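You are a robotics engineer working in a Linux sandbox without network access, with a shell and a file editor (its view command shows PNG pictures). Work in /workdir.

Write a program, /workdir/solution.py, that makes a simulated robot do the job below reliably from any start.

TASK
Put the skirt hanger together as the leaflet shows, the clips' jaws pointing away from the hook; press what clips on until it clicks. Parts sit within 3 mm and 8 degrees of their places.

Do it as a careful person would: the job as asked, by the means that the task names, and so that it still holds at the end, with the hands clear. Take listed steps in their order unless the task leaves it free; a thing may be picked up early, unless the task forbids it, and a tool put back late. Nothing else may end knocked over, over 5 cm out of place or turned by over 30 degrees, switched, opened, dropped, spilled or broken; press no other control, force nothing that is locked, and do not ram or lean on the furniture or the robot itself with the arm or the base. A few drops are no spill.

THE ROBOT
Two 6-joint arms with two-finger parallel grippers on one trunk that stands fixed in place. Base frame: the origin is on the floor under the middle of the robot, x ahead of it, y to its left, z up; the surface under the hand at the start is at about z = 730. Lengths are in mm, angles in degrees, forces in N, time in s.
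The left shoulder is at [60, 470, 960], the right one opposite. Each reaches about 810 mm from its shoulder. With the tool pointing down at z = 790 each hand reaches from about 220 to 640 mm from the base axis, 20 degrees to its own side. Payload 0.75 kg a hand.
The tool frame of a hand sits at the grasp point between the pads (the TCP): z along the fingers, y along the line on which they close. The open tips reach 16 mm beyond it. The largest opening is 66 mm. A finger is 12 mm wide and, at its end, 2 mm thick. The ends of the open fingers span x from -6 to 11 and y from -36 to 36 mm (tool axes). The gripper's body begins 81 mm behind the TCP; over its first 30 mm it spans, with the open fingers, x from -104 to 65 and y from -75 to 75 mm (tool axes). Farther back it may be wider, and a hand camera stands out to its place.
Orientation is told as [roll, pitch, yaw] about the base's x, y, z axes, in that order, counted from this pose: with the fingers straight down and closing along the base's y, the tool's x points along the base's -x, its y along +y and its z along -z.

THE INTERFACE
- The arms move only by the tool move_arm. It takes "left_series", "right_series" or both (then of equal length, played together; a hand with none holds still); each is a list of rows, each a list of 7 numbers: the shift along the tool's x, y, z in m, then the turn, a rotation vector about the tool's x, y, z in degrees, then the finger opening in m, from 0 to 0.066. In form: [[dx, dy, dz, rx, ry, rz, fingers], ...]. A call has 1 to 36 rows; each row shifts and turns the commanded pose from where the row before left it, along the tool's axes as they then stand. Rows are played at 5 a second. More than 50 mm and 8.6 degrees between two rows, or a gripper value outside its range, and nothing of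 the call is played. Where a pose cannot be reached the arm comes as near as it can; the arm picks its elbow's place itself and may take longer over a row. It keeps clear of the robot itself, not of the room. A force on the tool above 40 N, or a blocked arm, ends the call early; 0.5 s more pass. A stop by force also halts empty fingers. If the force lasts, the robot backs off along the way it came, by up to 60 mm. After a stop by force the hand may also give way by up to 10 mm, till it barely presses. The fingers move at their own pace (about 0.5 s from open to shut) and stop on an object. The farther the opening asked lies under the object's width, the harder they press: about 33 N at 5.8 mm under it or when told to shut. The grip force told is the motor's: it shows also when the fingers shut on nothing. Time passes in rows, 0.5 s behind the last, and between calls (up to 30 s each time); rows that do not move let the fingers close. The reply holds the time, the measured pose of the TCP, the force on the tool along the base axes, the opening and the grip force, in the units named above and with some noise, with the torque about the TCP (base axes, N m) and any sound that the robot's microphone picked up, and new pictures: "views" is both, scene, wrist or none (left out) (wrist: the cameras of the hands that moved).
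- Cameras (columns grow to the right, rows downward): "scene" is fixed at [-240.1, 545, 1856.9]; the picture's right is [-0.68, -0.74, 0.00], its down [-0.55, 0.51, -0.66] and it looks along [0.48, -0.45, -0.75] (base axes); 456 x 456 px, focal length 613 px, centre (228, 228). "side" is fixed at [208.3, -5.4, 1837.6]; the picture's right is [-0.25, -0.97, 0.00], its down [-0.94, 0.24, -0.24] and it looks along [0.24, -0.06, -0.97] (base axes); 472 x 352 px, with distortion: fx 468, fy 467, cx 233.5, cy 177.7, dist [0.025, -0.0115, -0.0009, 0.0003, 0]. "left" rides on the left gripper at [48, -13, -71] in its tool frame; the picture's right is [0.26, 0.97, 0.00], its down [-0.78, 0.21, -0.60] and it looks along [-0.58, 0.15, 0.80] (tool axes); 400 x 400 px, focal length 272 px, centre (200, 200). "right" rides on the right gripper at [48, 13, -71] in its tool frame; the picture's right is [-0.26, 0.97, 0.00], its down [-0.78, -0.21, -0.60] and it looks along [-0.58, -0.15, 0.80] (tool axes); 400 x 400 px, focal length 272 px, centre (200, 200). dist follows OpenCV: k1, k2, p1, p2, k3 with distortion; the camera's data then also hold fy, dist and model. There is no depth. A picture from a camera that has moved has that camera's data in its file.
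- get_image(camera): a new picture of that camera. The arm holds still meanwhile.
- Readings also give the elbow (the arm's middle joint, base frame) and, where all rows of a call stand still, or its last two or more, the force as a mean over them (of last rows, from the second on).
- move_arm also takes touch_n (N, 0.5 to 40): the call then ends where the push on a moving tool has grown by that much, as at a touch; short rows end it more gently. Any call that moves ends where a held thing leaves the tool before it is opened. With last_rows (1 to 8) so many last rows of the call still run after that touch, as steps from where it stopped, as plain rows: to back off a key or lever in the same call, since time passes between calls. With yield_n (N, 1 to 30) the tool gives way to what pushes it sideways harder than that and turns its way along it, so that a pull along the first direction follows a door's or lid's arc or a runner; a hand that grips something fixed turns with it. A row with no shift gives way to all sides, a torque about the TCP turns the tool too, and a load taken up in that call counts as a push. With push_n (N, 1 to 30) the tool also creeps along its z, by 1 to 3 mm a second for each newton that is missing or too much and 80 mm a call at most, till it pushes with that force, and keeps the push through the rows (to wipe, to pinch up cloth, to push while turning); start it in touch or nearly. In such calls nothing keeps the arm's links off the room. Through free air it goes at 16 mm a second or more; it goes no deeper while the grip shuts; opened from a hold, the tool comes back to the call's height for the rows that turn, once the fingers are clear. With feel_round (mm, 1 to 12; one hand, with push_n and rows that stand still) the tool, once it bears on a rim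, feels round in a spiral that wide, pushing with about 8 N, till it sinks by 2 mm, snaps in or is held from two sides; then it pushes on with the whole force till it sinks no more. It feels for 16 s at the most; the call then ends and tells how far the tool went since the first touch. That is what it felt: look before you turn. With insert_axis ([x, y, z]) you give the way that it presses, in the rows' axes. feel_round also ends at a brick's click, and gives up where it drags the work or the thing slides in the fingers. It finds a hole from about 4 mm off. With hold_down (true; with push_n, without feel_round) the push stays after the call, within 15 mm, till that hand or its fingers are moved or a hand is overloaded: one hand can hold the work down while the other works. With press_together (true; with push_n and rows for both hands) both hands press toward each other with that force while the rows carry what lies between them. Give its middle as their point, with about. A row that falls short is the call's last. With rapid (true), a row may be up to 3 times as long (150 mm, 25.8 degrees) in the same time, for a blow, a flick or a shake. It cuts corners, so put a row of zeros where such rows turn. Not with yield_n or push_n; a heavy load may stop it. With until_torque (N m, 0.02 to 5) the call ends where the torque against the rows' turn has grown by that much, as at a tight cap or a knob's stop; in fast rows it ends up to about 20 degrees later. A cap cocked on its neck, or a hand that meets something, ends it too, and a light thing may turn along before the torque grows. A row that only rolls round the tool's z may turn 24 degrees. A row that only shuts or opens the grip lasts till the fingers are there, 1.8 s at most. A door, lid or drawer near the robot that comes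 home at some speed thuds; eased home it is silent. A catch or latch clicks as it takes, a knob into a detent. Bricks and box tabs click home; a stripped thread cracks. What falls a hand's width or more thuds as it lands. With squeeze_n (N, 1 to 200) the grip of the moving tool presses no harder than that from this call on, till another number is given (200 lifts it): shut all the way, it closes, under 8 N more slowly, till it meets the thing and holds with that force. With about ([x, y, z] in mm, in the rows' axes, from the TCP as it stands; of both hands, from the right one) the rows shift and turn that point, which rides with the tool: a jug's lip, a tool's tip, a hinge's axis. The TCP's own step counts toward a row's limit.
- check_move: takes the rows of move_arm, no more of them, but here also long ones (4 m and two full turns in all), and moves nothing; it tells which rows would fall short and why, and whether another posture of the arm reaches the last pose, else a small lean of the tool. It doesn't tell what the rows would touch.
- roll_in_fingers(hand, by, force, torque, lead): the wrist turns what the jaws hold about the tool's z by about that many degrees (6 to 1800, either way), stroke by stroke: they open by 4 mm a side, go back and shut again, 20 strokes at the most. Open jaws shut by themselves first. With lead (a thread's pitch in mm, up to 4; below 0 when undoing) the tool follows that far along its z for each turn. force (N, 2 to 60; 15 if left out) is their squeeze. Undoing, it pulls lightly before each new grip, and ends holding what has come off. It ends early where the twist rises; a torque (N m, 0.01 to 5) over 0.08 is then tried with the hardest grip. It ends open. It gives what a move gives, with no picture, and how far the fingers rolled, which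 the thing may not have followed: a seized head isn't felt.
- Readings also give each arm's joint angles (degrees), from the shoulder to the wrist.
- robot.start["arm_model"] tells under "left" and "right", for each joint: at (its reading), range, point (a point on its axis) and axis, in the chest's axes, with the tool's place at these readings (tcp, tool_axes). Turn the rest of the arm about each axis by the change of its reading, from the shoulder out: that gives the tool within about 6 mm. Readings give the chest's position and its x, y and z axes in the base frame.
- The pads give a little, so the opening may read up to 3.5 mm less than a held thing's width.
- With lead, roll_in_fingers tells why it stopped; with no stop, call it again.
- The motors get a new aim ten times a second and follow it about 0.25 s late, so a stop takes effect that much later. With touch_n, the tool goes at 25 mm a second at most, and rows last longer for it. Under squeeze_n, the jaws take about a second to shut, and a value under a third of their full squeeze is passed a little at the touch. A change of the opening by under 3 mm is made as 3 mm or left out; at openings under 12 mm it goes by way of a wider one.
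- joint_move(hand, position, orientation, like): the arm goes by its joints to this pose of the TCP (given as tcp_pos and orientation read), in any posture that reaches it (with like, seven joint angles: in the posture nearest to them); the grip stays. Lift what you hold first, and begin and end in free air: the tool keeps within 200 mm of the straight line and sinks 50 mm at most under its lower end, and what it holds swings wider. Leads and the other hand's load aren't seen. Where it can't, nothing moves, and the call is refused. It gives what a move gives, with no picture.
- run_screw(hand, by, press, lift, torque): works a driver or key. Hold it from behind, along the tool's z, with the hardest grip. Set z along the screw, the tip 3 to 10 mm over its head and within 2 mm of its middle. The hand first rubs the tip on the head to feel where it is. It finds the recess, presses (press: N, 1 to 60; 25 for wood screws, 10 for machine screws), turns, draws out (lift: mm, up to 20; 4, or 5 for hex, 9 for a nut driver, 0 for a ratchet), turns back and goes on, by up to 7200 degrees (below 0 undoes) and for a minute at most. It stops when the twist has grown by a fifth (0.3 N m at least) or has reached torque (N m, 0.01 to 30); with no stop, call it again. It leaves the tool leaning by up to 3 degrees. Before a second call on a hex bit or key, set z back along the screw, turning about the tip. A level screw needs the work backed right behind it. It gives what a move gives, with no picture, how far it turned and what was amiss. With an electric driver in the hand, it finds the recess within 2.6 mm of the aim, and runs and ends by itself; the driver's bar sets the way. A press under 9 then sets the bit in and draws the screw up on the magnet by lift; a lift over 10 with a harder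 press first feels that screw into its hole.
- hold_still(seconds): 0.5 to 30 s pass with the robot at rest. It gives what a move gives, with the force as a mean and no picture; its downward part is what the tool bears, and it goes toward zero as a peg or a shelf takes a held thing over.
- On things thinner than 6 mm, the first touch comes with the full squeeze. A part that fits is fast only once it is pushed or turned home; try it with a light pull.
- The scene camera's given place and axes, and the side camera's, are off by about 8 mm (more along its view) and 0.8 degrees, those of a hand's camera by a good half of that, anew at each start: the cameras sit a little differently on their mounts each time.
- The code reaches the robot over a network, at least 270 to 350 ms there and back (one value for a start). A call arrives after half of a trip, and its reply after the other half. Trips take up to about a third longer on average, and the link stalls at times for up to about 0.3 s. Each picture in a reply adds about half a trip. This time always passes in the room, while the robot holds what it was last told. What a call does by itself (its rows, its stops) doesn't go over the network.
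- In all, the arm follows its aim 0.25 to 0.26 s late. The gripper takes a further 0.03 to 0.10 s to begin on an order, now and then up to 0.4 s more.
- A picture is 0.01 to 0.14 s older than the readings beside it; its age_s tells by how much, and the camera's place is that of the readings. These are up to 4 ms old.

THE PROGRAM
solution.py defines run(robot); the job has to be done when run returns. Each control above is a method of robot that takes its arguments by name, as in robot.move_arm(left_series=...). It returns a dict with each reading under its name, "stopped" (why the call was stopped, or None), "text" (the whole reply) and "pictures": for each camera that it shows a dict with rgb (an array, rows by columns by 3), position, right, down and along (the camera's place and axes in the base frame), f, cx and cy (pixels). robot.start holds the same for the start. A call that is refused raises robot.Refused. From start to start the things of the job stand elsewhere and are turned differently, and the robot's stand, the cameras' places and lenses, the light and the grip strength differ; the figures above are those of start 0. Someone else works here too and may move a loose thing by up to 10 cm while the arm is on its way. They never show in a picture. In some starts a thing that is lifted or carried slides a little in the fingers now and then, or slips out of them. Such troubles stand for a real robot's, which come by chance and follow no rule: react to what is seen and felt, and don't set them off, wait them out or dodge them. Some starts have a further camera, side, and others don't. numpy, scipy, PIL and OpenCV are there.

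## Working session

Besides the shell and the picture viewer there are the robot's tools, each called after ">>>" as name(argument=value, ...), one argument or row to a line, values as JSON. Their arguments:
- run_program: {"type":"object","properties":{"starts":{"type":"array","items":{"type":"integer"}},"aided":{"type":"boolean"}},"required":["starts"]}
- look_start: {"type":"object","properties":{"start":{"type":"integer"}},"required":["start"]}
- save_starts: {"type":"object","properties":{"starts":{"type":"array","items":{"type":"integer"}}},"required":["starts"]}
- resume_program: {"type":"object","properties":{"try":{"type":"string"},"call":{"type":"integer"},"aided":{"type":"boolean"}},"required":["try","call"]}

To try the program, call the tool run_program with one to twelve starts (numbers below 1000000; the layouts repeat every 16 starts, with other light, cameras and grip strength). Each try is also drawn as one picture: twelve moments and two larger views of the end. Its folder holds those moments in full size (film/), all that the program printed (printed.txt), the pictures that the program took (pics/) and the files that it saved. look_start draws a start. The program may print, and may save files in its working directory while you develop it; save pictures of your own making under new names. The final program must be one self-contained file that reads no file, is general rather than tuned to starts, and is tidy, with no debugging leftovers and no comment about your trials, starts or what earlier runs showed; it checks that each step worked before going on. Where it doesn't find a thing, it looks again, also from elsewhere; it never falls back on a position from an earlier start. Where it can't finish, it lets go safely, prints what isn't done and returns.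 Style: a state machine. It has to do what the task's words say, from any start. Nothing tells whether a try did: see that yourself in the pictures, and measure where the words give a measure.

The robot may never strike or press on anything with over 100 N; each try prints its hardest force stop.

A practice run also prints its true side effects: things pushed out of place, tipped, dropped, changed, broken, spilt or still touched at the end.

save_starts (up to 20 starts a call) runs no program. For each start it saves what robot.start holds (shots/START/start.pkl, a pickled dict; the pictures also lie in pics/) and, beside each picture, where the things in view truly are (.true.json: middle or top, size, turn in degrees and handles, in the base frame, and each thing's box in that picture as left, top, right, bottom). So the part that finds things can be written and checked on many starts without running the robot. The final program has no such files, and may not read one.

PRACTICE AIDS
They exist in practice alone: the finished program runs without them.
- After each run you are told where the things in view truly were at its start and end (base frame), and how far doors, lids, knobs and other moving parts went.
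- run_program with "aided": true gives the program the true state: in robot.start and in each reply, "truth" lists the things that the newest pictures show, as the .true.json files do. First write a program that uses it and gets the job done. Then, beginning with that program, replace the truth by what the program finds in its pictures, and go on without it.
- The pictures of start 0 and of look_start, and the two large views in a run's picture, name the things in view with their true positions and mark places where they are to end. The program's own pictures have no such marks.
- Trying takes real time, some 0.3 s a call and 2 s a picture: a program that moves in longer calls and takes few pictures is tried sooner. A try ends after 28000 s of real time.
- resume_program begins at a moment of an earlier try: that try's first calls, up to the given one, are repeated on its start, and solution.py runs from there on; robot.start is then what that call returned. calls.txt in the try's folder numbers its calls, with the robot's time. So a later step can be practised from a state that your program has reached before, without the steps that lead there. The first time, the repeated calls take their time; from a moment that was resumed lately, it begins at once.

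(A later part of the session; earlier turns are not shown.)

```bash
cd /workdir && cat src/e_arm.py src/f_bench.py
```

```text
# ---------------------------------------------------------------------------- arms

JOINTS = [0, 1, 3, 4, 5, 6]
OPEN = 66.0
CLEAR = TABLE + 75
TRUNK_FRONT = 188.0
HAND_HULL = np.array([(65, 0, -90), (12, 77, -90), (12, -77, -90), (-14, 77, -90), (-14, -77, -90), (-36, 0, -90),
                      (0, 45, 0), (0, -45, 0)])
TIP = np.array([3.8, 0.0, 15.7])


def pinch(point, yaw, lean=0.0):
    """The tool's pose that brings the middle of the fingers' ends to a point."""
    return pose(point, hand(yaw, lean)) @ pose(-TIP)


def euler(angles):
    return rot((0, 0, angles[2])) @ rot((0, angles[1], 0)) @ rot((angles[0], 0, 0)) @ HAND_DOWN


def euler_of(R):
    R = R @ HAND_DOWN
    return [float(a) for a in np.degrees([np.arctan2(R[2, 1], R[2, 2]), -np.arcsin(R[2, 0]),
                                          np.arctan2(R[1, 0], R[0, 0])])]


class Chain:
    """An arm's kinematics as its motors read it."""

    def __init__(self, model, chest):
        self.at, self.limits = np.array(model["at"])[JOINTS], np.array(model["range"])[JOINTS]
        self.points = act(chest, np.array(model["point"])[JOINTS])
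        self.axes = unit(np.array(model["axis"])[JOINTS]) @ chest[:3, :3].T
        u, _, v = np.linalg.svd(np.array(model["tool_axes"]).T)
        self.tool = chest @ pose(model["tcp"], u @ v)

    def forward(self, q, jacobian=False):
        """The tool's pose, and how it shifts (mm) and turns (degrees) per degree of each joint."""
        R, t, points, axes = np.eye(3), np.zeros(3), [], []
        for point, axis, angle in zip(self.points, self.axes, q - self.at):
            points.append(R @ point + t)
            axes.append(R @ axis)
            turn = rot(axes[-1] * angle)
            R, t = turn @ R, turn @ (t - points[-1]) + points[-1]
        T = pose(t, R) @ self.tool
        if not jacobian:
            return T
        return T, np.vstack([np.radians(np.cross(axes, T[:3, 3] - points)).T, np.transpose(axes)])

    def inverse(self, goal, q):
        """Joint angles near q that give the goal, or None."""
        scale = np.array([1, 1, 1, 3.5, 3.5, 3.5])
        for _ in range(25):
            T, J = self.forward(q, True)
            miss = np.r_[goal[:3, 3] - T[:3, 3], rotvec(goal[:3, :3] @ T[:3, :3].T)] * scale
            if np.linalg.norm(miss) < 0.02:
                return q
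            J = J * scale[:, None]
            step = np.linalg.solve(J.T @ J + 0.003 * np.eye(6), J.T @ miss)
            q = q + step * min(1, 25 / np.abs(step).max())
        return None

    def solve(self, goal):
        """Joint angles for the goal with the elbow up and the wrist unflipped, or None."""
        wrist = act(goal, (0, 0, -200)) - self.points[1]
        distance, across = np.linalg.norm(wrist), np.linalg.norm(wrist[:2])
        if not 230 < distance < 592:
            return None
        bend = np.degrees(np.arccos(distance / 606))
        slope = np.degrees(np.arctan2(wrist[2], across))
        bearing = np.degrees(np.arctan2(wrist[1], wrist[0]))
        q = np.array([bearing * self.axes[0, 2], 78.7 - slope - bend, 11.3 + 2 * bend, 0, 90 + slope - bend, 0])
        rest = rotvec(self.forward(q)[:3, :3].T @ goal[:3, :3])[2]
        q[5] = rest * np.sign(self.axes[5] @ self.tool[:3, 2])
        q = self.inverse(goal, q)
        if q is not None:
            q[5] = wrap(q[5])
        return q

    def margin(self, q):
        """Degrees to the nearest joint limit, to a straight elbow or to a straight wrist."""
        return min((q - self.limits[:, 0]).min(), (self.limits[:, 1] - q).min(), q[2] - 33, q[4] - 8)


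class Unreachable(Exception):
    pass


class Arm:
    """An arm that is commanded in true poses: it makes up for its readings' errors and for its joints' friction."""
    SLACK = np.array([0.35, 0.6, 0.45, 0.2, 0.15, 0.25])
    SAG = np.array([0.0, 0.7, 0.3, 0.0, 0.05, 0.0])
    GRAIN = np.array([0.04, 0.06, 0.08, 0.2, 0.2, 0.2])
    STIFFNESS = np.array([0.75, 4.0, 3.4, 0.18, 0.65, 0.18])  # N m per degree

    def __init__(self, robot, name):
        self.robot, self.name, start = robot, name, robot.start
        self.side = 1 if name == "left" else -1
        self.chain = Chain(start["arm_model"][name], pose(start["chest position"], np.array(start["chest axes"]).T))
        self.error = np.zeros(13)
        self.drawn_mount = pose((48, -12.7 * self.side, -71.1),
                                rot((-31.18, -24.0, 72.42) if name == "left" else (-25.7, -33.39, 100.81)))
        self.mount, self.mount_fits = self.drawn_mount, []
        self.white = table_white(start["pictures"][name]["rgb"])
        self.opening, self.heard = OPEN, ""
        self.sag, self.slack = self.SAG, self.SLACK
        self.read(start)
        self.command = self.q

    def read(self, reply):
        self.reply = reply
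        self.measured = pose(reply[self.name + "_tcp_pos"], euler(reply[self.name + "_orientation"]))
        q = np.array(reply[self.name + "_joint angles"])[JOINTS]
        exact = self.chain.inverse(self.measured, q)
        self.q = q if exact is None else exact
        self.width = reply[self.name + "_grip_width"]
        self.force = np.array(reply[self.name + "_ft_force"])
        self.heard += str(reply.get("heard", ""))

    def true_pose(self, q, error=None):
        error = self.error if error is None else error
        return pose(error[6:9]) @ self.chain.forward(q + error[:6])

    def camera_pose(self, q, error=None):
        error = self.error if error is None else error
        slide = unit(self.mount[:3, 3] - TIP) * error[12]
        return self.true_pose(q, error) @ pose(slide, rot(error[9:12])) @ self.mount

    @property
    def tool(self):
        return self.true_pose(self.q)

    def joints(self, goal, near=None):
        """The readings at which the tool truly has the goal pose, or None if it is out of reach."""
        goal = pose(-self.error[6:9]) @ goal
        q = self.chain.solve(goal) if near is None else self.chain.inverse(goal, near + self.error[:6])
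        if q is None or self.chain.margin(q - self.error[:6]) < 1.5:
            return None
        hull = act(self.chain.forward(q - self.error[:6]), HAND_HULL)
        if (hull[hull[:, 2] < 930, 0] < TRUNK_FRONT).any():
            return None
        return q - self.error[:6]

    def path(self, goals, step=35.0):
        """Joint angles along straight lines through the goals, one set a row."""
        path, q = [], self.q
        for goal in goals:
            end = self.joints(goal)
            if end is None:
                raise Unreachable(self.name)
            origin, begin = self.true_pose(q)[:3, 3], q
            turn = np.abs(end - begin)[[0, 3, 4, 5]].sum()
            count = int(max(np.linalg.norm(goal[:3, 3] - origin) / step, turn / 7.5)) + 1
            for f in np.arange(1, count + 1) / count:
                between = begin + f * (end - begin)
                T = pose(origin + f * (goal[:3, 3] - origin), self.true_pose(between)[:3, :3])
                q = self.joints(T, between)
                q = between if q is None or np.abs(q - between).max() > 20 else q
                path.append(q)
        return path

    def aims(self, path):
        """The commands that make the joints follow a path despite their friction, and each joint's last sense."""
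        aims, q, aim, sense = [], self.q, self.command, np.zeros(6)
        for goal in path:
            moves = np.abs(goal - q) > self.GRAIN
            sense = np.where(moves, np.sign(goal - q), sense)
            aim = np.where(sense == 0, aim, goal - self.sag + sense * self.slack)
            q = np.where(moves, goal, q)
            aims.append(aim)
        return aims, sense

    def play(self, aims, rest=1, look=False, **options):
        """Send joint commands as rows, and then rest rows that stand still."""
        rows, reached, q = [], [], self.command
        for aim in list(aims) + [None] * rest:
            aim = q if aim is None else aim
            row = untwist(inv(self.chain.forward(q)) @ self.chain.forward(aim))
            parts = int(max(np.linalg.norm(row[:3]) / 45, np.linalg.norm(row[3:]) / 8)) + 1
            for f in np.arange(1, parts + 1) / parts:
                reached.append(q + f * (aim - q))
            q = aim
        for a, b in zip([self.command] + reached, reached):
            row = untwist(inv(self.chain.forward(a)) @ self.chain.forward(b))
            rows.append([*(row[:3] / 1000).tolist(), *row[3:].tolist(), self.opening / 1000])
        for first in range(0, len(rows), 36):
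            last = min(first + 36, len(rows))
            if look and last == len(rows):
                options["views"] = "wrist"
            self.read(self.robot.move_arm(**{self.name + "_series": rows[first:last]}, **options))
            self.command = reached[last - 1]
            if self.reply["stopped"] or any("out of reach" in key for key in self.reply):
                self.resume()
                return False
        return True

    def resume(self):
        """Command the arm to where it is, so that its command is known."""
        aim = self.q - self.sag
        T = self.chain.forward(aim)
        self.read(self.robot.joint_move(hand=self.name, position=T[:3, 3].tolist(), orientation=euler_of(T[:3, :3]),
                                        like=np.insert(aim, 2, 0).tolist()))
        self.command = aim

    def go(self, *goals, step=35.0, **options):
        return self.follow(self.path(goals, step), **options)

    def follow(self, path, free=True, **options):
        """Follow a path. In free air, what the joints fall short by tells how they sag and rub."""
        aims, sense = self.aims(path)
        done = self.play(aims, **options)
        if done and free:
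            miss = np.clip(self.q - path[-1], -1, 1) * np.abs(sense)
            self.sag = self.sag + 0.5 * miss
            self.slack = np.clip(self.slack - 0.3 * sense * miss, 0.3 * self.SLACK, 2.5 * self.SLACK)
        return done

    def settle(self, goal, within=1.0, tries=3, **options):
        """Go to the goal, and again while the hand has come to rest too far off it."""
        done = self.go(goal, step=8, **options)
        for _ in range(tries - 1):
            if done and np.linalg.norm((self.tool - goal)[:3, 3] * (1, 1, 0.7)) > within:
                done = self.go(goal, **options)
        return done

    def bear_down(self, force):
        """Press straight down by so many newtons more, or less."""
        lever = np.degrees(self.chain.forward(self.q, True)[1][2]) / 1000
        steps = int(abs(force) / 3) + 1
        return self.play([self.command - lever * force / self.STIFFNESS * (k + 1) / steps for k in range(steps)], 2)

    def grip(self, opening, **options):
        self.opening = float(np.clip(opening, 0, OPEN))
        return self.play([], rest=3, **options)

    def travel(self, goal, **options):
        """Go to the goal by a way that stays above everything on the table."""
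        here = self.tool
        stops = [raised(T, CLEAR - T[2, 3]) for T in (here, goal) if T[2, 3] < CLEAR - 5]
        return self.go(*(stops if apart(here, goal) > 15 else []), goal, **options)

    def park(self):
        self.travel(pose((300, 380 * self.side, 930), hand(-20 * self.side)))

    def over(self, point, yaw, height, lean=0.0):
        """A pose in reach that points the fingers at a place from some way off, as upright as may be."""
        across = unit(np.cross(point - self.chain.points[1], UP))
        for tilt in (0, 10, 20, 30, -10, 40):
            R = rot(across * tilt) @ hand(yaw, lean)
            T = pose(point - R[:, 2] * height, R)
            if self.joints(T) is not None and self.joints(raised(T, max(0, CLEAR - T[2, 3]))) is not None:
                return T
        return None

    def bearing(self, point):
        """The yaw at which the hand is not twisted when it is over a point."""
        return np.degrees(np.arctan2(*(point - self.chain.points[1])[1::-1]))

    def look(self):
        self.play([], look=True)

    def picture(self):
        if self.name not in self.reply.get("pictures", {}):
            self.look()
        return self.reply["pictures"][self.name]

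    def view(self):
        """What the hand's camera sees now."""
        view = View(self.picture(), self.camera_pose(self.q), self.white)
        view.mask_fingers(self.tool, self.width)
        return view

    def find_mount(self):
        """Find how the camera sits on the hand, from the open fingers in its picture."""
        view = View(self.picture(), np.eye(4), self.white)
        fit = view.fit(finger_shape(self.width), inv(self.drawn_mount), (3.2, 3.2, 6, 0.35, 0.35, 0.35), np.eye(4))
        if fit.share > 0.75:
            self.mount_fits.append(untwist(fit.pose @ self.drawn_mount))
            self.mount = self.drawn_mount @ inv(twist(np.median(self.mount_fits, axis=0)))


# ---------------------------------------------------------------------------- the bench

Sighting = namedtuple("Sighting", "arm q frame weight lay")
Touch = namedtuple("Touch", "arm q height lay")


class Bench:
    """Both arms and the frame. Sightings of the frame tell where it lies and how far the arms' readings are off."""
    ERROR_SPREAD = np.array([1, 1.5, 1.5, 2.5, 2.5, 2, 6, 6, 4, 0.3, 0.3, 0.3, 2.5])

    def __init__(self, robot):
        self.arms = self.left, self.right = Arm(robot, "left"), Arm(robot, "right")
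        self.lays, self.sightings, self.touches = [], [], []
        self.random = np.random.default_rng(1)
        self.frame, self.hanger = None, frame_shape()

    def search_frame(self, arm, attempt):
        """A rough pose of the frame from pictures taken high above the table, or None."""
        views = []
        x, y = ((340, -130), (420, -60), (300, -220), (440, -200))[attempt % 4]
        for turn, lean in ((0, -20), (-15, 12), (40, -5)):
            place = np.array([x, y if arm is self.right else y + 170, 1020.0])
            arm.travel(arm.over(place, -arm.side * (15 + turn), 0, lean), look=True)
            arm.find_mount()
            views.append(arm.view())
        score, guess = Plan(views).spot(SHAPES["frame"], WOOD, TABLE, 7.7)[0]
        log("search", score, guess[:2, 3], yaw_of(guess))
        return guess if score > 0.35 else None

    def sight_frame(self, arm, sigma, others=()):
        """Fit the frame in the arm's picture, and add that to the calibration."""
        view = arm.view()
        fit = view.fit(self.hanger, self.frame, sigma, pose(act(arm.tool, (0, 0, -40))), others)
        log("sight", arm.name, fit.seen, fit.share, untwist(inv(self.frame) @ fit.pose))
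        if fit.share < 0.6 or fit.seen < 60:
            return False
        spread = np.linalg.inv(fit.information + 1e-4 * np.eye(6)) + np.diag([0.4] * 3 + [0.2] * 3) ** 2
        self.sightings.append(Sighting(arm, arm.q, inv(view.camera) @ fit.pose,
                                       np.linalg.cholesky(np.linalg.inv(spread)).T, len(self.lays) - 1))
        self.adjust()
        self.frame = self.lay(-1)
        return True

    def adjust(self):
        """The arms' errors and the frame's places that agree best with all sightings and touches."""
        def sighting_miss(s, error, lay):
            pivot = pose(act(s.arm.true_pose(s.q), (0, 0, -40)))
            seen = s.arm.camera_pose(s.q, error) @ s.frame
            return s.weight @ untwist(inv(pivot) @ seen @ inv(flat(lay[0], lay[1], TABLE, lay[2])) @ pivot)

        def touch_miss(t, error, lay):
            return (act(t.arm.true_pose(t.q, error), TIP)[2:] - t.height) / 0.2

        n = len(self.ERROR_SPREAD)
        x = np.r_[self.left.error, self.right.error, np.ravel(self.lays)]
        prior = np.r_[np.tile(self.ERROR_SPREAD ** -2, 2), np.zeros(len(x) - 2 * n)]
        records = [(s, sighting_miss) for s in self.sightings] + [(t, touch_miss) for t in self.touches]
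        for sweep in range(3):
            H, g = np.diag(prior + 1e-6), prior * x
            for record, miss in records:
                used = np.r_[np.arange(n) + n * self.arms.index(record.arm), np.arange(3) + 2 * n + 3 * record.lay]
                r, *nudged = (miss(record, v[:n], v[n:]) for v in x[used] + 0.01 * np.eye(n + 4, n + 3, -1))
                J = (nudged - r).T / 0.01
                trust = 1 / max(1, np.linalg.norm(r) / 4) if sweep else 1
                H[np.ix_(used, used)] += trust * J.T @ J
                g[used] += trust * J.T @ r
            x = x - np.linalg.solve(H, g)
        self.left.error, self.right.error, self.lays = x[:n], x[n:2 * n], list(x[2 * n:].reshape(-1, 3))

    def lay(self, index):
        return flat(*self.lays[index][:2], TABLE, self.lays[index][2])

    def viewpoint(self, arm, heights):
        """A pose that shows much of the frame, in a posture unlike those that have seen it before."""
        known = [s.q for s in self.sightings if s.arm is arm] + [arm.q]
        best, merit = None, 0
        for _ in range(40):
            point = act(self.frame, (self.random.choice((-120, 120)), self.random.choice((70, 70, -50)), 8))
            T = arm.over(point, arm.bearing(point) + self.random.uniform(-150, 150), self.random.uniform(*heights),
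                         self.random.uniform(-12, 22))
            if T is None or T[0, 3] > 520:
                continue
            view = View(arm.picture(), T @ arm.mount, arm.white)
            view.mask_fingers(T, OPEN)
            shown = view.visible(SHAPES["frame"], self.frame, ())[4].sum()
            novelty = min(np.linalg.norm((arm.joints(T) - q) * (1, 1, 1, 1, 1, 0.3)) for q in known)
            if min(shown, 350) * novelty > merit:
                best, merit = T, min(shown, 350) * novelty
        return best

    def calibrate(self, arm, count):
        """Look at the frame from several sides. Tells whether it was where it was thought to be."""
        seen = 0
        for attempt in range(count + 3):
            known = sum(s.arm is arm for s in self.sightings)
            goal = self.viewpoint(arm, (170, 220) if known < 2 else (70, 150))
            if goal is not None:
                arm.travel(goal, look=True)
                fresh = not any(s.lay == len(self.lays) - 1 for s in self.sightings)
                scale = 1 if known < 2 or fresh else 0.4
                seen += self.sight_frame(arm, np.array([7, 7, 6, 2, 2, 2.5]) * scale)
            if seen == count:
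                return True
        return False

    def locate(self, arm, count):
        """Search for the frame and take so many sightings of it. Tells whether it was found."""
        self.other(arm).park()
        for attempt in range(6):
            guess = self.search_frame(arm, attempt)
            if guess is not None:
                self.frame = guess
                self.lays.append(np.array([guess[0, 3], guess[1, 3], yaw_of(guess)]))
                if self.calibrate(arm, count):
                    return True
        return False

    def tie(self, arm, lay):
        """If the arm finds the frame where it saw it before, the other arm's sightings since are of the same place."""
        self.other(arm).park()
        self.frame = self.lay(lay)
        arm.travel(self.viewpoint(arm, (100, 150)), look=True)
        if not self.see_frame(arm, (3, 3, 3, 0.7, 0.7, 1)) or apart(self.frame, self.lay(lay)) > 3:
            return False
        self.sightings = [s._replace(lay=len(self.lays) - 1) if s.lay == lay else s for s in self.sightings]
        self.adjust()
        self.frame = self.lay(-1)
        return True

    def sound(self, arm, point):
        """Touch the bare table with the shut fingers, and add that to the calibration."""
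        goal = pinch(point, arm.bearing(point))
        if arm.joints(raised(goal, 60)) is None or arm.joints(raised(goal, -6)) is None:
            return
        arm.opening = 0
        arm.travel(raised(goal, 12))
        arm.go(raised(goal, -6), step=2, free=False)
        miss = act(arm.tool, TIP)[2] - TABLE
        log("sound", arm.name, point, miss, arm.force)
        if abs(miss) < 4:
            self.touches.append(Touch(arm, arm.q, TABLE, 0))
        arm.go(raised(goal, 40), free=False)
        arm.opening = OPEN
        self.adjust()

    def survey(self, arm, wide=False):
        """A map of the table on the arm's side."""
        middle = 240 if arm is self.left else -430
        spots = [(290, -70, 0), (290, 70, 0), (430, -80, 0), (430, 50, 0), (530, -20, 0)]
        views = []
        for x, y, turn in spots:
            goal = arm.over(np.array([x, middle + y, TABLE]), turn, 230)
            if goal is not None:
                arm.travel(goal, look=True)
                views.append(arm.view())
        return Plan(views)

    def frame_way(self, goal, lane):
        """Poses that take the frame to the goal; it is turned in the middle of the lane between the trays."""
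        (x, y), yaw = self.frame[:2, 3], yaw_of(self.frame)
        end = np.array([*goal[:2, 3], yaw + wrap(yaw_of(goal) - yaw)])
        corners = [np.array([x, y, yaw]), end]
        if abs(end[2] - yaw) > 8:
            corners[1:1] = np.array([(x, lane, yaw), (end[0], lane, yaw), (end[0], lane, end[2])])
        way = corners[:1]
        for a, b in zip(corners, corners[1:]):
            count = int(np.abs((b - a) / (25, 25, 8)).max() + 0.8)
            way += [a + (b - a) * (k + 1) / count for k in range(count)]
        return [flat(x, y, TABLE, yaw) for x, y, yaw in way]

    def frame_hold(self, way):
        """The arm and the grasp that take the frame farthest along a way, the wood's width there, and how far."""
        spots = [(k * LEG_X, y, 90, 17.6) for k in (-1, 1) for y in (-54, 6, 56)]
        spots += [(x, RAIL_Y, 0, 25) for x in (-105, -55, 55, 105)]
        best, merit = None, 0
        for arm, (x, y, yaw, width), turn, lean in product(self.arms, spots, (0, 180), (0, 20, -20)):
            grasp = pinch((x, y, 1.5 + 0.08 * abs(lean)), yaw + turn, lean)
            q = arm.joints(way[0] @ grasp)
            if q is None or act(way[0], (x, y, 0))[0] > 500 or arm.joints(raised(way[0] @ grasp, 60)) is None:
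                continue
            reached, margin = 0, 20
            while reached < len(way) and q is not None and arm.chain.margin(q) > 4:
                reached, margin = reached + 1, min(margin, arm.chain.margin(q))
                q = arm.joints(way[reached % len(way)] @ grasp, q)
            if reached - 1 + 0.03 * margin - 0.02 * abs(lean) > merit:
                best, merit = (arm, grasp, width, reached), reached - 1 + 0.03 * margin - 0.02 * abs(lean)
        return best

    def see_frame(self, arm, sigma, pivot=None, others=(), shape=None):
        """Bring the frame's pose up to date from the arm's picture. Tells whether it was seen."""
        fit = arm.view().fit(shape or self.hanger, levelled(self.frame, TABLE), sigma, pivot, others)
        log("see frame", arm.name, fit.seen, fit.share, untwist(inv(self.frame) @ fit.pose))
        if fit.share > 0.6 and fit.seen > 40:
            self.frame = fit.pose
            return True
        return False

    def drag_frame(self, way):
        """Take the frame along a way as far as one grasp allows. Tells whether it was seen afterwards."""
        arm, grasp, width, reached = self.frame_hold(way)
        log("drag", arm.name, P(grasp), reached, len(way))
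        self.other(arm).park()
        arm.opening = OPEN
        arm.travel(raised(self.frame @ grasp, 50), look=True)
        if not self.see_frame(arm, (3, 3, 2, 0.5, 0.5, 1), pose(act(self.frame @ grasp, TIP))):
            return False
        arm.opening = width + 20
        arm.go(raised(self.frame @ grasp, 12))
        arm.settle(self.frame @ grasp, 1.5, free=False)
        arm.grip(0)
        held = inv(arm.tool) @ self.frame
        log("gripped", arm.width, P(held))
        if abs(arm.width - width) < 4:
            rise = self.frame[2, 3] - TABLE
            arm.go(*(raised(T, rise) @ inv(held) for T in way[1:reached]), step=15)
        log("dragged", arm.width, arm.force)
        self.frame = levelled(arm.tool @ held, TABLE)
        arm.grip(width + 20)
        arm.go(raised(arm.tool, 25))
        arm.opening = OPEN
        arm.go(raised(arm.tool, 45), look=True)
        seen = self.see_frame(arm, (4, 4, 2, 0.5, 0.5, 3), pose(act(self.frame @ grasp, TIP)))
        self.frame = levelled(self.frame, TABLE)
        return seen

    def other(self, arm):
        return self.right if arm is self.left else self.left
```

```bash
cd /workdir && cat src/g_job.py; cat tools/dev.py tools/build.sh tools/o.sh tools/see.py
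```

```text
# ---------------------------------------------------------------------------- the job

# stuff, lying, top: what a part looks like, at what height it is laid out, and how tall it is.
# period: the turn after which it is the same again.
# point, yaw, width: where and how turned the fingers' ends take it, and how wide it is there.
# ahead: how far the hand moves toward its camera's side to look straight down on what has to fit.
# aside: how far the hand moves sideways to see the seat past the held part.
# rim: how high above its seat the part is when it just touches what it goes onto.
Kind = namedtuple("Kind", "stuff lying top period point yaw width ahead aside rim clicks")
KINDS = {"bar": Kind(STEEL, 743, 5.4, 180, (0, 0, -1.5), 0, 11.8, 106, 18, 13.1, False),
         "strip": Kind(BROWN, 743, 8.8, 180, (0, 0, 2.5), 90, 18, -28, 22, 7.4, True),
         "clip": Kind(PINK, 735, 18, 360, (0, 0.75, 9), 0, 47.3, -20, 0, 10.5, True),
         "hook": Kind(DARK, 743, 6, 360, (0, -43, 1.5), 90, 54, -28, 0, 13.4, True),
         "plate": Kind(BROWN, 735, 8.6, 180, (0, 0, 2.5), 0, 23.8, -16, 25, 7.4, True),
         "marker": Kind(YELLOW, 735, 15.9, 180, (0, 0, 7), 90, 25.4, -22, 0, 11, True),
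         "cap": Kind(DARK, 735, 12.8, 30, (0, 0, 5), 0, 17.8, -25, 0, 7.8, True)}

# The leaflet's steps: each part and its seat on the frame.
STEPS = ([("bar", flat(0, y, 7.6)) for y in BAR_YS]
         + [("strip", flat(k * LEG_X, BAR_YS[1], 13)) for k in (1, -1)]
         + [("clip", flat(k * CLIP_X, y - 10.5, 2.5)) for y in BAR_YS for k in (-1, 1)]
         + [("hook", flat(0, RAIL_Y + 43, 7.8)), ("plate", flat(0, RAIL_Y, 13.8)), ("marker", flat(0, 114, 2.8))]
         + [("cap", flat(k * LEG_X, RAIL_Y, 7.8)) for k in (-1, 1)])

# Where on the frame one hand lays a part down for the other.
STAGES = {"bar": flat(0, -54, 7.6), "strip": flat(-111, BAR_YS[1], 13)}

Move = namedtuple("Move", "cost arm source grasp target final")


class Job(Bench):
    """The state machine: each state is a method that returns the next one."""

    def __init__(self, robot):
        super().__init__(robot)
        self.steps = list(STEPS)
        self.loose = {name: [] for name in KINDS}
        self.plans = {}
        self.move = self.part = self.held = self.appears = self.taken = None
        self.tries = self.setbacks = 0

    def run(self):
        state = self.set_up
        while state:
            log("STATE", state.__name__, self.steps[0][0] if self.steps else "")
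            state = state()

    @property
    def name(self):
        return self.steps[0][0]

    @property
    def kind(self):
        return KINDS[self.name]

    @property
    def shape(self):
        return SHAPES[self.name]

    @property
    def arm(self):
        return self.move.arm

    @property
    def target(self):
        return self.frame @ self.move.target

    # ------------------------------------------------------------------------ getting ready

    def set_up(self):
        """Calibrate the arms in turn, until both have seen the frame in one place."""
        lays = {}
        for arm in self.arms:
            arm.resume()
        for arm in (self.right, self.left) * 3:
            if arm in lays and self.tie(arm, lays[arm]):
                return self.map_table
            if not self.locate(arm, 2 if arm in lays else 6):
                break
            lays[arm] = len(self.lays) - 1
        return None

    def map_table(self):
        for arm in (self.right, self.left):
            self.other(arm).park()
            self.plans[arm] = self.survey(arm)
        edges = []
        for arm, end in ((self.right, np.max), (self.left, np.min)):
            tray = self.plans[arm].layer(GREEN, TABLE + 6) > 0.5
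            edges.append(end(Plan.Y[tray.sum(1) > 50, 0]))
        self.lane = np.mean(edges)
        self.home = flat(370, np.clip(-110, edges[0] + 175, edges[1] - 168), TABLE, -90)
        for name, kind in KINDS.items():
            plan = self.plans[self.left if name in STAGES else self.right]
            count = sum(n == name for n, _ in STEPS)
            found = plan.spot(SHAPES[name], kind.stuff, kind.lying, kind.top, kind.period, count)
            self.loose[name] = sorted((T for _, T in found), key=lambda T: -apart(T, self.home))
            log(name, [(round(float(s), 2), P(T)) for s, T in found])
        return self.bring_frame

    def bring_frame(self):
        if apart(self.frame, self.home) < 10 and abs(wrap(yaw_of(self.frame) - yaw_of(self.home))) < 5:
            return self.choose if self.touches else self.touch_table
        return self.bring_frame if self.drag_frame(self.frame_way(self.home, self.lane)) else self.find_frame

    def find_frame(self):
        return self.bring_frame if self.locate(self.right, 2) else None

    def touch_table(self):
        for arm in self.arms:
            self.other(arm).park()
            point = act(self.frame, (-70 * arm.side, 0, 0))
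            arm.opening = OPEN
            arm.travel(arm.over(point, arm.bearing(point), 90), look=True)
            if not self.see_frame(arm, (3, 3, 2, 0.5, 0.5, 1)):
                return self.find_frame
            for x, y in ((-95, -40), (-40, 30)):
                self.sound(arm, act(levelled(self.frame, TABLE), (x * arm.side, y, 0)))
            log("error", arm.error)
        mark(self, "ready")
        return self.choose

    # ------------------------------------------------------------------------ taking a part

    def best_move(self, arm, source, target, final):
        """The easiest way for an arm to take the part from a pose to a place on the frame, or None."""
        kind, moves = self.kind, []
        for spin, turn in product(range(0, 360, kind.period), (0, 180)[:1 + (kind.period > 90)]):
            for end in range(0, 360, kind.period) if kind.period < 90 else (0,):
                for lean in (0, 8, -8, 16, -16, 24, -24, 32):
                    grasp = pinch(kind.point, kind.yaw + turn, lean)
                    start, goal = source @ flat(0, 0, 0, spin), target @ flat(0, 0, 0, end)
                    if moves and abs(lean) > min(m.cost for m in moves):
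                        break
                    qs = [arm.joints(raised(T @ grasp, 0)) for T in (start, self.frame @ goal)]
                    if any(q is None for q in qs) or any(arm.joints(raised(T @ grasp, 62)) is None
                                                        for T in (start, self.frame @ goal)):
                        continue
                    cost = abs(lean) + sum(2 * max(0, 12 - arm.chain.margin(q)) + 0.02 * abs(q[5]) for q in qs)
                    moves.append(Move(cost, arm, start, grasp, goal, final))
        return min(moves, key=lambda m: m.cost, default=None)

    def route(self, source):
        """The first move on the part's easiest way to its seat, or None."""
        seat, moves = self.steps[0][1], []
        for arm in self.arms:
            moves.append(self.best_move(arm, source, seat, True))
            stage = STAGES.get(self.name)
            if stage is not None and apart(source, self.frame @ stage) > 30:
                first = self.best_move(arm, source, stage, False)
                second = first and self.best_move(self.other(arm), self.frame @ stage, seat, True)
                moves.append(second and first._replace(cost=12 + 0.2 * first.cost + second.cost))
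        return min(filter(None, moves), key=lambda m: m.cost, default=None)

    def choose(self):
        if not self.steps:
            return self.finish
        while self.loose[self.name]:
            self.move = self.route(self.loose[self.name].pop())
            if self.move:
                log("move", self.arm.name, self.move.cost, P(self.move.source), P(self.move.grasp), self.move.final)
                return self.inspect
        return None

    def lookout(self, tool, aside=0.0):
        """The tool's pose shifted so that the camera looks straight down on the part's place, as far as it reaches."""
        along = unit(tool[:3, 0] * (1, 1, 0))
        ahead = self.kind.ahead - 36 * (tool[:3, 2] @ along)
        goals = (pose(along * shift + np.cross(along, UP) * aside * self.arm.side) @ tool
                 for shift in (ahead, 0.6 * ahead, 0))
        return next((T for T in goals if self.arm.joints(T) is not None), tool)

    def inspect(self):
        """Find the part's exact pose from near by."""
        arm, part = self.arm, self.move.source
        self.other(arm).park()
        arm.opening = OPEN
        for attempt in range(3):
            arm.travel(self.lookout(raised(part @ self.move.grasp, 32)), look=True)
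            view, pivot, others = arm.view(), pose(act(part, self.kind.point)), [(self.hanger, self.frame)]
            guesses = [part, part @ flat(0, 0, 0, 180)][:1 + (self.name == "clip")]
            fits = [view.fit(self.shape, T, (5, 5, 3, 0.7, 0.7, 4), pivot, others) for T in guesses]
            fit = max(fits, key=lambda f: f.share)
            log("inspect", [f.share for f in fits], fit.seen, P(fit.pose), TRUE(self.name, fit.pose))
            if fit.share < 0.55:
                return self.search
            if fit is not fits[0]:
                self.loose[self.name].append(levelled(fit.pose, part[2, 3]))
                return self.choose
            near = apart(fit.pose, part) < 6
            part = view.fit(self.shape, levelled(fit.pose, part[2, 3]), (2, 2, 0.1, 0.1, 0.1, 1),
                            pose(act(arm.tool, (30, 0, 45))), others).pose
            log("level", P(part))
            if near:
                break
        self.part = part
        return self.pick

    def pick(self):
        arm, kind, grasp = self.arm, self.kind, self.move.grasp
        goal = self.part @ grasp
        arm.opening = min(OPEN, kind.width + 15)
        arm.go(raised(goal, 25), step=20)
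        arm.settle(raised(goal, kind.top - kind.point[2] + 4), 1.5)
        arm.settle(goal, 1.3, free=False)
        log("at", untwist(inv(goal) @ arm.tool), arm.force)
        arm.grip(0, look=True)
        log("grip", arm.width, arm.force)
        if abs(arm.width - kind.width) > 3.5:
            self.let_go(12)
            return self.search
        off = untwist(pose(-TIP) @ inv(arm.tool) @ goal @ pose(TIP))
        part = arm.tool @ pose(TIP) @ twist(off * (1, 0, 1, 0, 1, 0)) @ pose(-TIP) @ inv(grasp)
        self.appears = inv(arm.tool) @ part
        for _ in range(2):
            self.appears = inv(arm.tool) @ self.fit_held().pose
        off = untwist(pose(-TIP) @ self.appears @ inv(part) @ arm.tool @ pose(TIP))
        log("appears", off)
        self.held = flat(*TIP, off[5]) @ pose(-TIP) @ inv(arm.tool) @ part
        self.taken = self.held, self.appears
        arm.go(raised(arm.tool, 25), step=10, free=False)
        self.tries = 0
        return self.carry

    def fit_held(self, slack=1.0):
        arm = self.arm
        return arm.view().fit(self.shape, arm.tool @ self.appears, np.array((1.5, 0.5, 1.5, 0.4, 1.5, 0.5)) * slack,
                              arm.tool @ pose(TIP))

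    def see_held(self):
        """Tells whether the part is in the hand, and takes note of how far it has slid since it was taken."""
        arm = self.arm
        fit = self.fit_held()
        if fit.share < 0.6:
            fit = max(fit, self.fit_held(4), key=lambda f: f.share)
        if fit.share < 0.45 or arm.width < self.kind.width - 4:
            return False
        self.appears = inv(arm.tool) @ fit.pose
        sight = pose(TIP - 3 * UP, rot((0, -27, 0)))
        slide = untwist(inv(sight) @ self.appears @ inv(self.taken[1]) @ sight)
        log("held", fit.share, fit.seen, slide, arm.width)
        slide *= np.abs(slide) > (0.7, 0.7, 2, 1.5, 0.8, 1)
        if slide.any():
            log("SLID", slide)
        self.held = sight @ twist(slide) @ inv(sight) @ self.taken[0]
        return True

    def search(self):
        """Look for the part, first where it was last, then all over the table."""
        self.setbacks += 1
        if self.setbacks > 30:
            return None
        return None

    # ------------------------------------------------------------------------ putting it in its place

    def over_target(self, height, offset=np.eye(4)):
        return raised(self.target @ offset, height) @ inv(self.held)

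    def standing(self):
        """The held part's pose in its seat's frame, taken at the fingers."""
        point = pose((*self.kind.point[:2], 0))
        return untwist(inv(self.target @ point) @ self.arm.tool @ self.held @ point)

    def dropped(self):
        self.loose[self.name].append(levelled(self.arm.tool @ self.held, TABLE + 5))
        self.let_go(12)
        return self.search

    def carry(self):
        """Bring the part near its place, and look at both."""
        arm = self.arm
        goal = self.lookout(self.over_target(30 - self.move.target[2, 3]), self.kind.aside)
        if self.tries:
            arm.go(raised(arm.tool, goal[2, 3] - arm.tool[2, 3]), goal, step=12, look=True, free=False)
        else:
            arm.travel(goal, look=True)
        if not self.see_held():
            return self.dropped
        pivot, others = pose(act(arm.tool, (30, 0, 40))), [(self.shape, arm.tool @ self.held)]
        if not self.see_frame(arm, (4, 4, 0.3, 0.15, 0.15, 1.5), pivot, others):
            return None
        if self.name not in ("clip", "marker"):
            others += [(SHAPES[name], self.frame @ seat) for name, seat in STEPS[:-len(self.steps)]]
            self.see_frame(arm, (1, 1, 0.1, 0.07, 0.07, 0.4), pivot, others, SHAPES["frame"])
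        return self.insert if self.move.final else self.hand_over

    def hand_over(self):
        arm = self.arm
        arm.go(self.over_target(30 - self.move.target[2, 3]))
        arm.settle(self.over_target(15), 2)
        arm.go(self.over_target(-1), step=4, free=False)
        log("laid", self.standing())
        self.let_go(12)
        self.move = self.best_move(self.other(arm), self.target, self.steps[0][1], True)
        return self.inspect

    def insert(self):
        """Lower the part onto its seat. Each further try aims a little farther off."""
        arm, kind = self.arm, self.kind
        spread = min(1.3, 0.25 * max(0, self.tries - 1))
        offset = flat(*self.random.normal(size=2) * spread, 0, self.random.normal() * 0.25 * spread)
        reach = np.ptp(self.shape.points, axis=0).max() / 2
        arm.go(self.over_target(30 - self.move.target[2, 3], offset), step=20)
        for _ in range(6):
            arm.go(self.over_target(kind.rim + 3, offset), step=6)
            miss = self.standing() - untwist(offset)
            if np.hypot(miss[0], miss[1]) + reach * np.radians(abs(miss[5])) < 0.9:
                break
        arm.look()
        log("hover", self.standing(), REL(self.name, self.frame, arm.tool @ self.held))
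        arm.go(self.over_target(kind.rim - 6, offset), step=1.5, free=False)
        log("probe", self.standing(), arm.force)
        if self.standing()[2] < kind.rim - 2:
            arm.go(self.over_target(-2, offset), step=2, free=False)
            log("down", self.standing(), arm.force, TRUE(self.name, self.target))
            if self.standing()[2] < 3.5:
                log("IN", self.name, self.tries)
                return self.press
        self.tries += 1
        return self.carry if self.tries < 14 else None

    def press(self):
        arm = self.arm
        command = arm.command
        for k in range(5 if self.kind.clicks else 1):
            if "snap" in arm.heard or "click" in arm.heard:
                break
            arm.bear_down(6)
            log("press", self.standing(), arm.force)
        arm.play([command])
        self.let_go(7)
        return self.check

    def let_go(self, play):
        arm = self.arm
        arm.grip(arm.width + play)
        arm.go(raised(arm.tool, 20), step=5, free=False)
        arm.opening = OPEN

    def check(self):
        arm = self.arm
        arm.go(self.lookout(raised(self.target @ self.move.grasp, 32)), look=True)
        pivot = pose(act(arm.tool, (30, 0, 45)))
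        self.see_frame(arm, (2, 2, 0.3, 0.15, 0.15, 1), pivot, [(self.shape, self.target)])
        fit = arm.view().fit(self.shape, self.target, (2, 2, 2, 1, 1, 2), pivot)
        log("CHECK", self.name, fit.share, untwist(inv(self.target) @ fit.pose), TRUE(self.name, self.target),
            TRUE("frame", self.frame))
        self.hanger.add(self.shape, self.steps.pop(0)[1])
        arm.heard = ""
        mark(self, len(STEPS) - len(self.steps))
        return self.choose

    def finish(self):
        for arm in self.arms:
            arm.park()


def run(robot):
    Job(robot).run()


# ---- DEV
import builtins, pickle, traceback, base64, time as _time
LOGF=open('out.txt','w'); DATA=[]; VIEWS=[]; FITS=[]; SPY=[]; JOB=[]
def log(*a):
    builtins.print('#%d'%(SPY[0].n if SPY else 0),*[np.round(x,2) if isinstance(x,(np.ndarray,float,np.floating)) else [round(float(y),2) for y in x] if isinstance(x,list) and x and isinstance(x[0],float) else x for x in a],file=LOGF); LOGF.flush()
np.set_printoptions(suppress=True,linewidth=220,precision=2)
class Spy:
    def __init__(s,robot): s.r=robot; s.start=robot.start; s.Refused=robot.Refused; s.n=0; s.calls=[('start',{},robot.start)]; SPY[:]=[s]
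    def __getattr__(s,k):
        def f(**kw):
            try: r=getattr(s.r,k)(**kw)
            except s.Refused as e:
                log('     REFUSED',k,e); raise
            s.n+=1; s.calls.append((k,kw,{a:b for a,b in r.items() if a!='pictures'}))
            extra={a:b for a,b in r.items() if not any(a.startswith(p) for p in('left_','right_','chest','time','text','pictures','truth','stopped')) and 'joints allow' not in a and 'stops so far' not in a}
            if r.get('stopped') or extra: log('     t=%s'%r.get('time'),k,'STOP' if r.get('stopped') else '',r.get('stopped') or '',extra)
            return r
        return f
    def dump(s):
        pickle.dump((s.calls,DATA,VIEWS,FITS),open('log.pkl','wb'))
def truth(robot,name=None):
    for k,kw,r in reversed(robot.calls):
        if r.get('truth'):
            t=r['truth']; t=t['things'] if isinstance(t,dict) else t
            return [x for x in t if name is None or x['name'].endswith(name)]
    return []
def TRUE(name,T):
    t=truth(SPY[0],name)
    if not t: return ''
    t=min(t,key=lambda x:np.hypot(*(np.array(x['centre'][:2])-T[:2,3])))
    return 'true(%d %d %d y%d t%d)'%(*t['centre'][:2],t['foot_top_z'][0],t['yaw'],t['tilt'])
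def REL(name,frame,part):
    fr=truth(SPY[0],'frame'); ps=truth(SPY[0],name)
    if not(fr and ps): return ''
    Tf=flat(*fr[0]['centre'][:2],730,fr[0]['yaw']); est=inv(frame)@part
    tr=min((inv(Tf)@flat(*p['centre'][:2],p['foot_top_z'][0],p['yaw']) for p in ps),key=lambda T:apart(T,est))
    return 'bias(%.1f %.1f %.1f y%.1f)'%(*(est-tr)[:3,3],wrap(yaw_of(est)-yaw_of(tr),180))
def P(T): return '(%.1f %.1f %.1f y%.1f t%.1f)'%(*T[:3,3],yaw_of(T),tilt_of(T))
_view=Arm.view
def _spy_view(self):
    v=_view(self); v.id=len(VIEWS)
    VIEWS.append(dict(n=SPY[0].n,arm=self.name,camera=v.camera,white=v.white,tool=self.tool,width=self.width,q=self.q,error=self.error,picture=self.reply['pictures'][self.name]))
    return v
Arm.view=_spy_view
_fit=View.fit
def _spy_fit(self,shape,guess,sigma,pivot=None,others=()):
    f=_fit(self,shape,guess,sigma,pivot,others)
    if hasattr(self,'id'):
        nm=lambda s:([k for k in SHAPES if SHAPES[k] is s]+['hanger%d'%(len(STEPS)-len(JOB[0].steps))])[0]
        FITS.append(dict(view=self.id,shape=nm(shape),guess=guess,sigma=np.array(sigma),pivot=pivot,others=[(nm(s),T) for s,T in others],pose=f.pose,share=f.share,seen=f.seen))
    return f
View.fit=_spy_fit
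_follow=Arm.follow
def _spy_follow(self,path,**kw):
    q0=self.q; r=_follow(self,path,**kw)
    DATA.append(dict(n=SPY[0].n,arm=self.name,q0=q0,q=self.q,command=self.command,goal=path[-1],rows=len(path),sag=self.sag,slack=self.slack,miss=(self.tool-self.true_pose(path[-1]))[:3,3],free=kw.get('free',True)))
    return r
Arm.follow=_spy_follow
class _Pickler(pickle.Pickler):
    def persistent_id(s,o):
        if o is SPY[0]: return 'robot'
        if isinstance(o,Plan): return 'plan'
        for c in (Move,Sighting,Touch,Arm,Chain,Shape):
            if o is c: return c.__name__
class _Unpickler(pickle.Unpickler):
    def persistent_load(s,k): return SPY[0] if k=='robot' else None if k=='plan' else globals()[k]
def mark(J,tag):
    keep=[a.reply for a in J.arms]
    for a in J.arms: a.reply={}
    st={k:v for k,v in J.__dict__.items() if k not in('hanger',)}
    with open('mark_%s.pkl'%tag,'wb') as f: _Pickler(f).dump(st)
    for a,r in zip(J.arms,keep): a.reply=r
    log('MARK',tag,'t=',SPY[0].calls[-1][2].get('time'),'cpu %.0f'%_time.process_time())
STATE=None
def run(robot):
    robot=Spy(robot)
    try:
        if STATE:
            import io
            J=Job.__new__(Job); J.__dict__.update(_Unpickler(io.BytesIO(base64.b64decode(STATE))).load()); JOB[:]=[J]
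            J.hanger=frame_shape()
            for n,T in STEPS[:len(STEPS)-len(J.steps)]: J.hanger.add(SHAPES[n],T)
            for a in J.arms: a.read({**robot.start,'pictures':{}})
            J.set_up=J.choose
        else:
            J=Job(robot); JOB[:]=[J]
        J.run()
    except Exception: log(traceback.format_exc())
    log('END',len(STEPS)-len(JOB[0].steps),'t=',robot.calls[-1][2].get('time'),'cpu %.0f'%_time.process_time())
    robot.dump()
#!/bin/bash
# usage: build.sh [mark file [extra file]] : development build
cd /workdir
cat src/*.py tools/dev.py $2 > solution.py
if [ -n "$1" ]; then echo "STATE='$(base64 -w0 $1)'" >> solution.py; fi
cat src/*.py > tools/lib.py
python3 -m py_compile solution.py
#!/bin/bash
# o.sh RUN [grep -v pattern]
for r in /workdir/runs/$1*; do echo "== $(basename $r)"; grep -Ev "^#[0-9]+ (sight|search|STATE|held|see frame|level|at |appears|in hand|grip |dragged|gripped${2:+|$2})" $r/out.txt | cut -c1-${W:-170}; done
"""python3 tools/see.py RUN [first_call last_call [scale [cols]]]: montage of the views with the fits drawn in."""
import sys,pickle
sys.path.insert(0,'/workdir/tools')
from lib import *
np.set_printoptions(suppress=True,linewidth=220,precision=2)
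for _n in range(len(STEPS)+1):
    _s=frame_shape()
    for _k,_T in STEPS[:_n]: _s.add(SHAPES[_k],_T)
    SHAPES['hanger%d'%_n]=_s
def load(run): return pickle.load(open(f'/workdir/runs/{run}/log.pkl','rb'))
def mkview(d):
    v=View(d['picture'],d['camera'],d['white']); v.mask_fingers(d['tool'],d['width']); return v
def draw(im,v,shape,T,others,s,col):
    i,uv,n,w,c=v.visible(shape,T,others)
    for p in (uv+0.5)*s-0.5: cv2.circle(im,(int(round(p[0]*16)),int(round(p[1]*16))),8 if s<1.5 else 12,col,-1,cv2.LINE_AA,4)
def tile(d,fits,s,crop=None):
    v=mkview(d); im=cv2.resize(d['picture']['rgb'],None,fx=s,fy=s,interpolation=cv2.INTER_CUBIC).copy()
    for f in fits: draw(im,v,SHAPES[f['shape']],f['pose'],[(SHAPES[a],b) for a,b in f['others']],s,(0,255,0) if f['share']>.6 else (255,0,0))
    if crop: im=im[int(crop[1]*s):int(crop[3]*s),int(crop[0]*s):int(crop[2]*s)].copy()
    cv2.putText(im,'#%d %s '%(d['n'],d['arm'][0])+' '.join('%s%.2f'%(f['shape'][0],f['share']) for f in fits[:5]),(2,12),0,0.42,(255,255,0),1,cv2.LINE_AA)
    return im
def sheet(ims,cols,out='/workdir/v/m.png'):
    h=max(i.shape[0] for i in ims); w=max(i.shape[1] for i in ims); rows=(len(ims)+cols-1)//cols
    M=np.zeros((rows*h,min(cols,len(ims))*w,3),np.uint8)
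    for k,i in enumerate(ims): M[k//cols*h:k//cols*h+i.shape[0],k%cols*w:k%cols*w+i.shape[1]]=i
    cv2.imwrite(out,M[...,::-1])
if __name__=='__main__':
    a=sys.argv; calls,DATA,V,F=load(a[1]); lo,hi=(int(a[2]),int(a[3])) if len(a)>3 else (0,10**6)
    s=float(a[4]) if len(a)>4 else 0.8; cols=int(a[5]) if len(a)>5 else 4
    crop=[int(x) for x in a[6].split(',')] if len(a)>6 else None
    seen={}
    for k,d in enumerate(V):
        if lo<=d['n']<=hi: seen.setdefault((d['n'],d['arm']),[d,[]])[1].extend(f for f in F if f['view']==k)
    print(len(seen),'views'); sheet([tile(d,f,s,crop) for d,f in list(seen.values())[:24]],cols)
```

```bash
cd /workdir && ls runs | tail -30; ls runs/024_start0; W=200 tools/o.sh 024_start0 | tail -70; ls start0/pics
```

```text
008_start3
009_start0
009_start5
010_start1
010_start10
010_start2
010_start6
011_start1
012_start2
013_start2
014_start2
015_start2
016_start2
017_start2
018_start2
019_start2
020_start2
021_start0
021_start3
021_start7
021_start8
022_start0
022_start2
023_start0
023_start2
023_start3
024_start0
024_start2
024_start3
024_start8
calls.txt
film
film.png
log.pkl
mark_1.pkl
mark_2.pkl
mark_3.pkl
mark_4.pkl
mark_5.pkl
mark_ready.pkl
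out.txt
pics
printed.txt
solution.py
#179 move left 19.94 (436.0 316.0 743.0 y-88.7 t0.0) (0.0 3.8 18.2 y0.0 t180.0) False
#181 inspect [1.0] 167.86 (436.3 317.1 743.8 y-89.4 t0.1) true(450 310 743 y-90 t0)
#192 laid [ 1.7   1.35  0.95  0.15 -0.47  0.12]
#196 inspect [0.86] 218.25 (360.0 20.6 741.4 y89.7 t2.2) true(369 14 744 y-91 t0)
#203 SLID [ 0.    0.   -0.    0.    1.03  0.  ]
#207 hover [ 0.36  0.12 10.07  0.28 -0.24 -0.18] bias(-0.1 -0.2 1.1 y-0.2)
#208 probe [-1.26  0.02  2.22  0.13  0.37  0.41] [-1.4 -0.5  5.8]
#209 down [-1.59  2.53  2.28  0.32  0.16  0.2 ] [-5.1 -4.9  9. ] true(366 -228 744 y89 t1)
#209 IN strip 0
#210      t=498.3 move_arm   {'heard': 'snap'}
#210 press [-2.12  2.94  0.91  0.22  0.35 -0.19] [-5.1 -4.9 15.2]
#214 CHECK strip 0.83 [-0.31 -0.74  2.02 -0.03  0.04 -0.22] true(366 -227 744 y89 t0) true(393 -93 730 y-91 t0)
#214 MARK 4 t= 504.3 cpu 14
#214 move left 1.43 (436.0 362.0 743.0 y-88.7 t0.0) (0.0 3.8 18.2 y0.0 t180.0) True
#216 inspect [0.78] 236.6 (436.0 363.6 742.1 y-89.5 t1.4) true(450 356 743 y-90 t0)
#230 hover [ 0.25 -0.19 11.38 -0.22  0.04  0.26] bias(-0.2 1.2 0.4 y-0.7)
#231 probe [-0.47 -1.3   2.41 -0.13  0.24  0.05] [-1.1  2.1  3.5]
#232 down [-0.14 -0.57  2.37 -0.03  0.14  0.04] [-2.   2.7  7. ] true(370 42 745 y-91 t0)
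#232 IN strip 0
#233 press [ 0.18 -0.25  2.03  0.06  0.03 -0.06] [-1.5  0.5 13.3]
#234      t=539.5 move_arm   {'heard': 'snap'}
#234 press [-0.06 -0.49  0.77 -0.04  0.13 -0.06] [-2.9  2.5 19.4]
#238 CHECK strip 0.9 [-0.84 -0.76  2.48 -0.16  0.18 -0.03] true(370 43 744 y-91 t0) true(393 -93 730 y-91 t0)
#238 MARK 5 t= 545.7 cpu 14
#238 move right 9.92 (404.0 -314.0 735.0 y-87.3 t0.0) (3.8 0.8 24.7 y0.0 t180.0) True
#240 inspect [0.67, 0.62] 181.3 (408.9 -314.3 732.0 y-89.1 t0.4) true(413 -321 735 y-86 t0)
#248 SLID [ 0.   -0.    2.73  0.   -3.31  6.22]
#256 hover [ 0.01 -0.01 14.37  0.24  0.27 -0.1 ] bias(0.5 -0.2 -1.1 y-6.1)
#257 probe [ 0.19  0.28  8.97  0.06 -0.03  0.02] [-7.  -8.9  3.8]
#258 SLID [ 0.   -0.    2.59  0.   -3.22  6.45]
#262 hover [ 0.47 -0.27 11.23 -0.18  0.01 -0.09] bias(-0.1 0.5 -1.3 y-7.1)
#263 probe [ 0.65  0.21  8.5  -0.07  0.02 -0.02] [ -8.2 -10.6   9.4]
#264 down [-3.04  2.97  7.7   0.4   0.55 -0.05] [-6.9 -8.4  8.7] true(422 -15 741 y-84 t4)
#265 SLID [ 0.   -0.    2.95  0.   -3.62  6.53]
#269 hover [ 0.49  0.64 11.15 -0.08  0.12 -0.23] bias(0.0 -0.2 -1.4 y-6.2)
#270 probe [-1.01  2.22  9.1   0.22  0.23 -0.26] [ -7.4 -10.1   5.3]
#271 SLID [ 0.   -0.    2.76  0.   -3.28  6.67]
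#276 hover [-1.03 -0.07 12.75 -0.14  0.12 -0.24] bias(0.5 0.1 -0.7 y-6.2)
#277 probe [-0.92  0.69  8.77  0.26  0.32 -0.43] [-3.5 -4.6  8.9]
#278 SLID [ 0.   -0.    2.88  0.   -3.08  6.77]
#282 hover [ 0.13  0.67 12.56 -0.11  0.03 -0.14] bias(0.2 -0.5 -0.9 y-6.1)
#283 probe [-2.04  2.52  9.7   0.37  0.34 -0.3 ] [-7.  -9.6  3.8]
#284 SLID [ 0.   -0.    2.93  0.   -3.02  6.8 ]
#288 hover [ 0.07  0.3  13.63  0.1   0.03 -0.43] bias(0.2 -0.8 -0.9 y-5.4)
#289 probe [-0.99  1.17  8.66  0.1   0.13 -0.44] [-6.3 -7.1  6. ]
#290 SLID [ 0.   -0.    2.92  0.   -3.22  6.88]
#297 hover [-0.6  -0.39 14.29 -0.15 -0.11 -0.23] bias(0.5 -0.6 -1.2 y-6.2)
#298 probe [-1.49  0.11 12.9  -0.06  0.09 -0.35] [-5.  -6.4  9.4]
#299 SLID [ 0.   -0.    2.89  0.   -3.18  6.86]
#302 hover [ 0.21  0.76 12.91 -0.26 -0.02  0.08] bias(0.3 -0.4 -0.6 y-5.9)
#303 probe [-1.11  1.62  9.57  0.21  0.49 -0.03] [4.1 4.3 8.2]
#304 SLID [ 0.   -0.    3.    0.   -3.12  6.92]
#311 hover [-0.2   1.51 12.72  0.16  0.03  0.12] bias(-0.1 -0.6 -1.8 y-5.9)
#312 probe [-1.36  3.04  9.18  0.36  0.04  0.11] [-5.8 -8.6  5.2]
#313 SLID [ 0.   -0.    3.03  0.   -3.08  7.03]
#321 hover [-1.36  0.66 14.55  0.02  0.23  0.09] bias(-1.2 -0.5 -0.9 y-5.9)
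#322 probe [ 0.01  0.31  8.58  0.06 -0.08  0.15] [-8.2 -9.5  4. ]
#323 SLID [ 0.   -0.    3.03  0.   -3.08  7.06]
#331 hover [ 0.86 -1.28 11.11 -0.09 -0.09 -0.42] bias(0.0 -0.4 -1.4 y-6.4)
#332 probe [-2.12  0.74  9.37  0.08  0.43 -0.34] [-2.4 -3.5  5. ]
#333 SLID [ 0.   -0.    3.09  0.   -3.22  7.04]
#339 hover [ 0.14 -0.84 12.64 -0.04 -0.    0.49] bias(-0.7 0.1 -0.9 y-6.5)
#340 probe [-1.39  2.28  9.18  0.53  0.53  0.29] [-3.5 -4.4  3.4]
#341 SLID [ 0.   -0.    2.85  0.   -3.21  7.07]
#346 hover [-0.86  0.66 13.97 -0.03  0.09  0.11] bias(-0.7 0.5 -0.5 y-5.9)
#347 probe [-0.02  0.63  8.82 -0.01 -0.12  0.08] [-8.1 -8.8  6.5]
#348 SLID [ 0.   -0.    3.03  0.   -3.36  7.07]
#352 hover [ 0.29  0.03 14.04 -0.    0.11 -0.31] bias(-0.6 -0.1 -0.5 y-6.3)
#353 probe [-0.11  1.36  8.62  0.28  0.52 -0.5 ] [3.5 5.  8.7]
#353 END 5 t= 728.3 cpu 17
000_left.json
000_left.png
000_right.json
000_right.png
000_scene.json
000_scene.png
000_side.json
000_side.png
```

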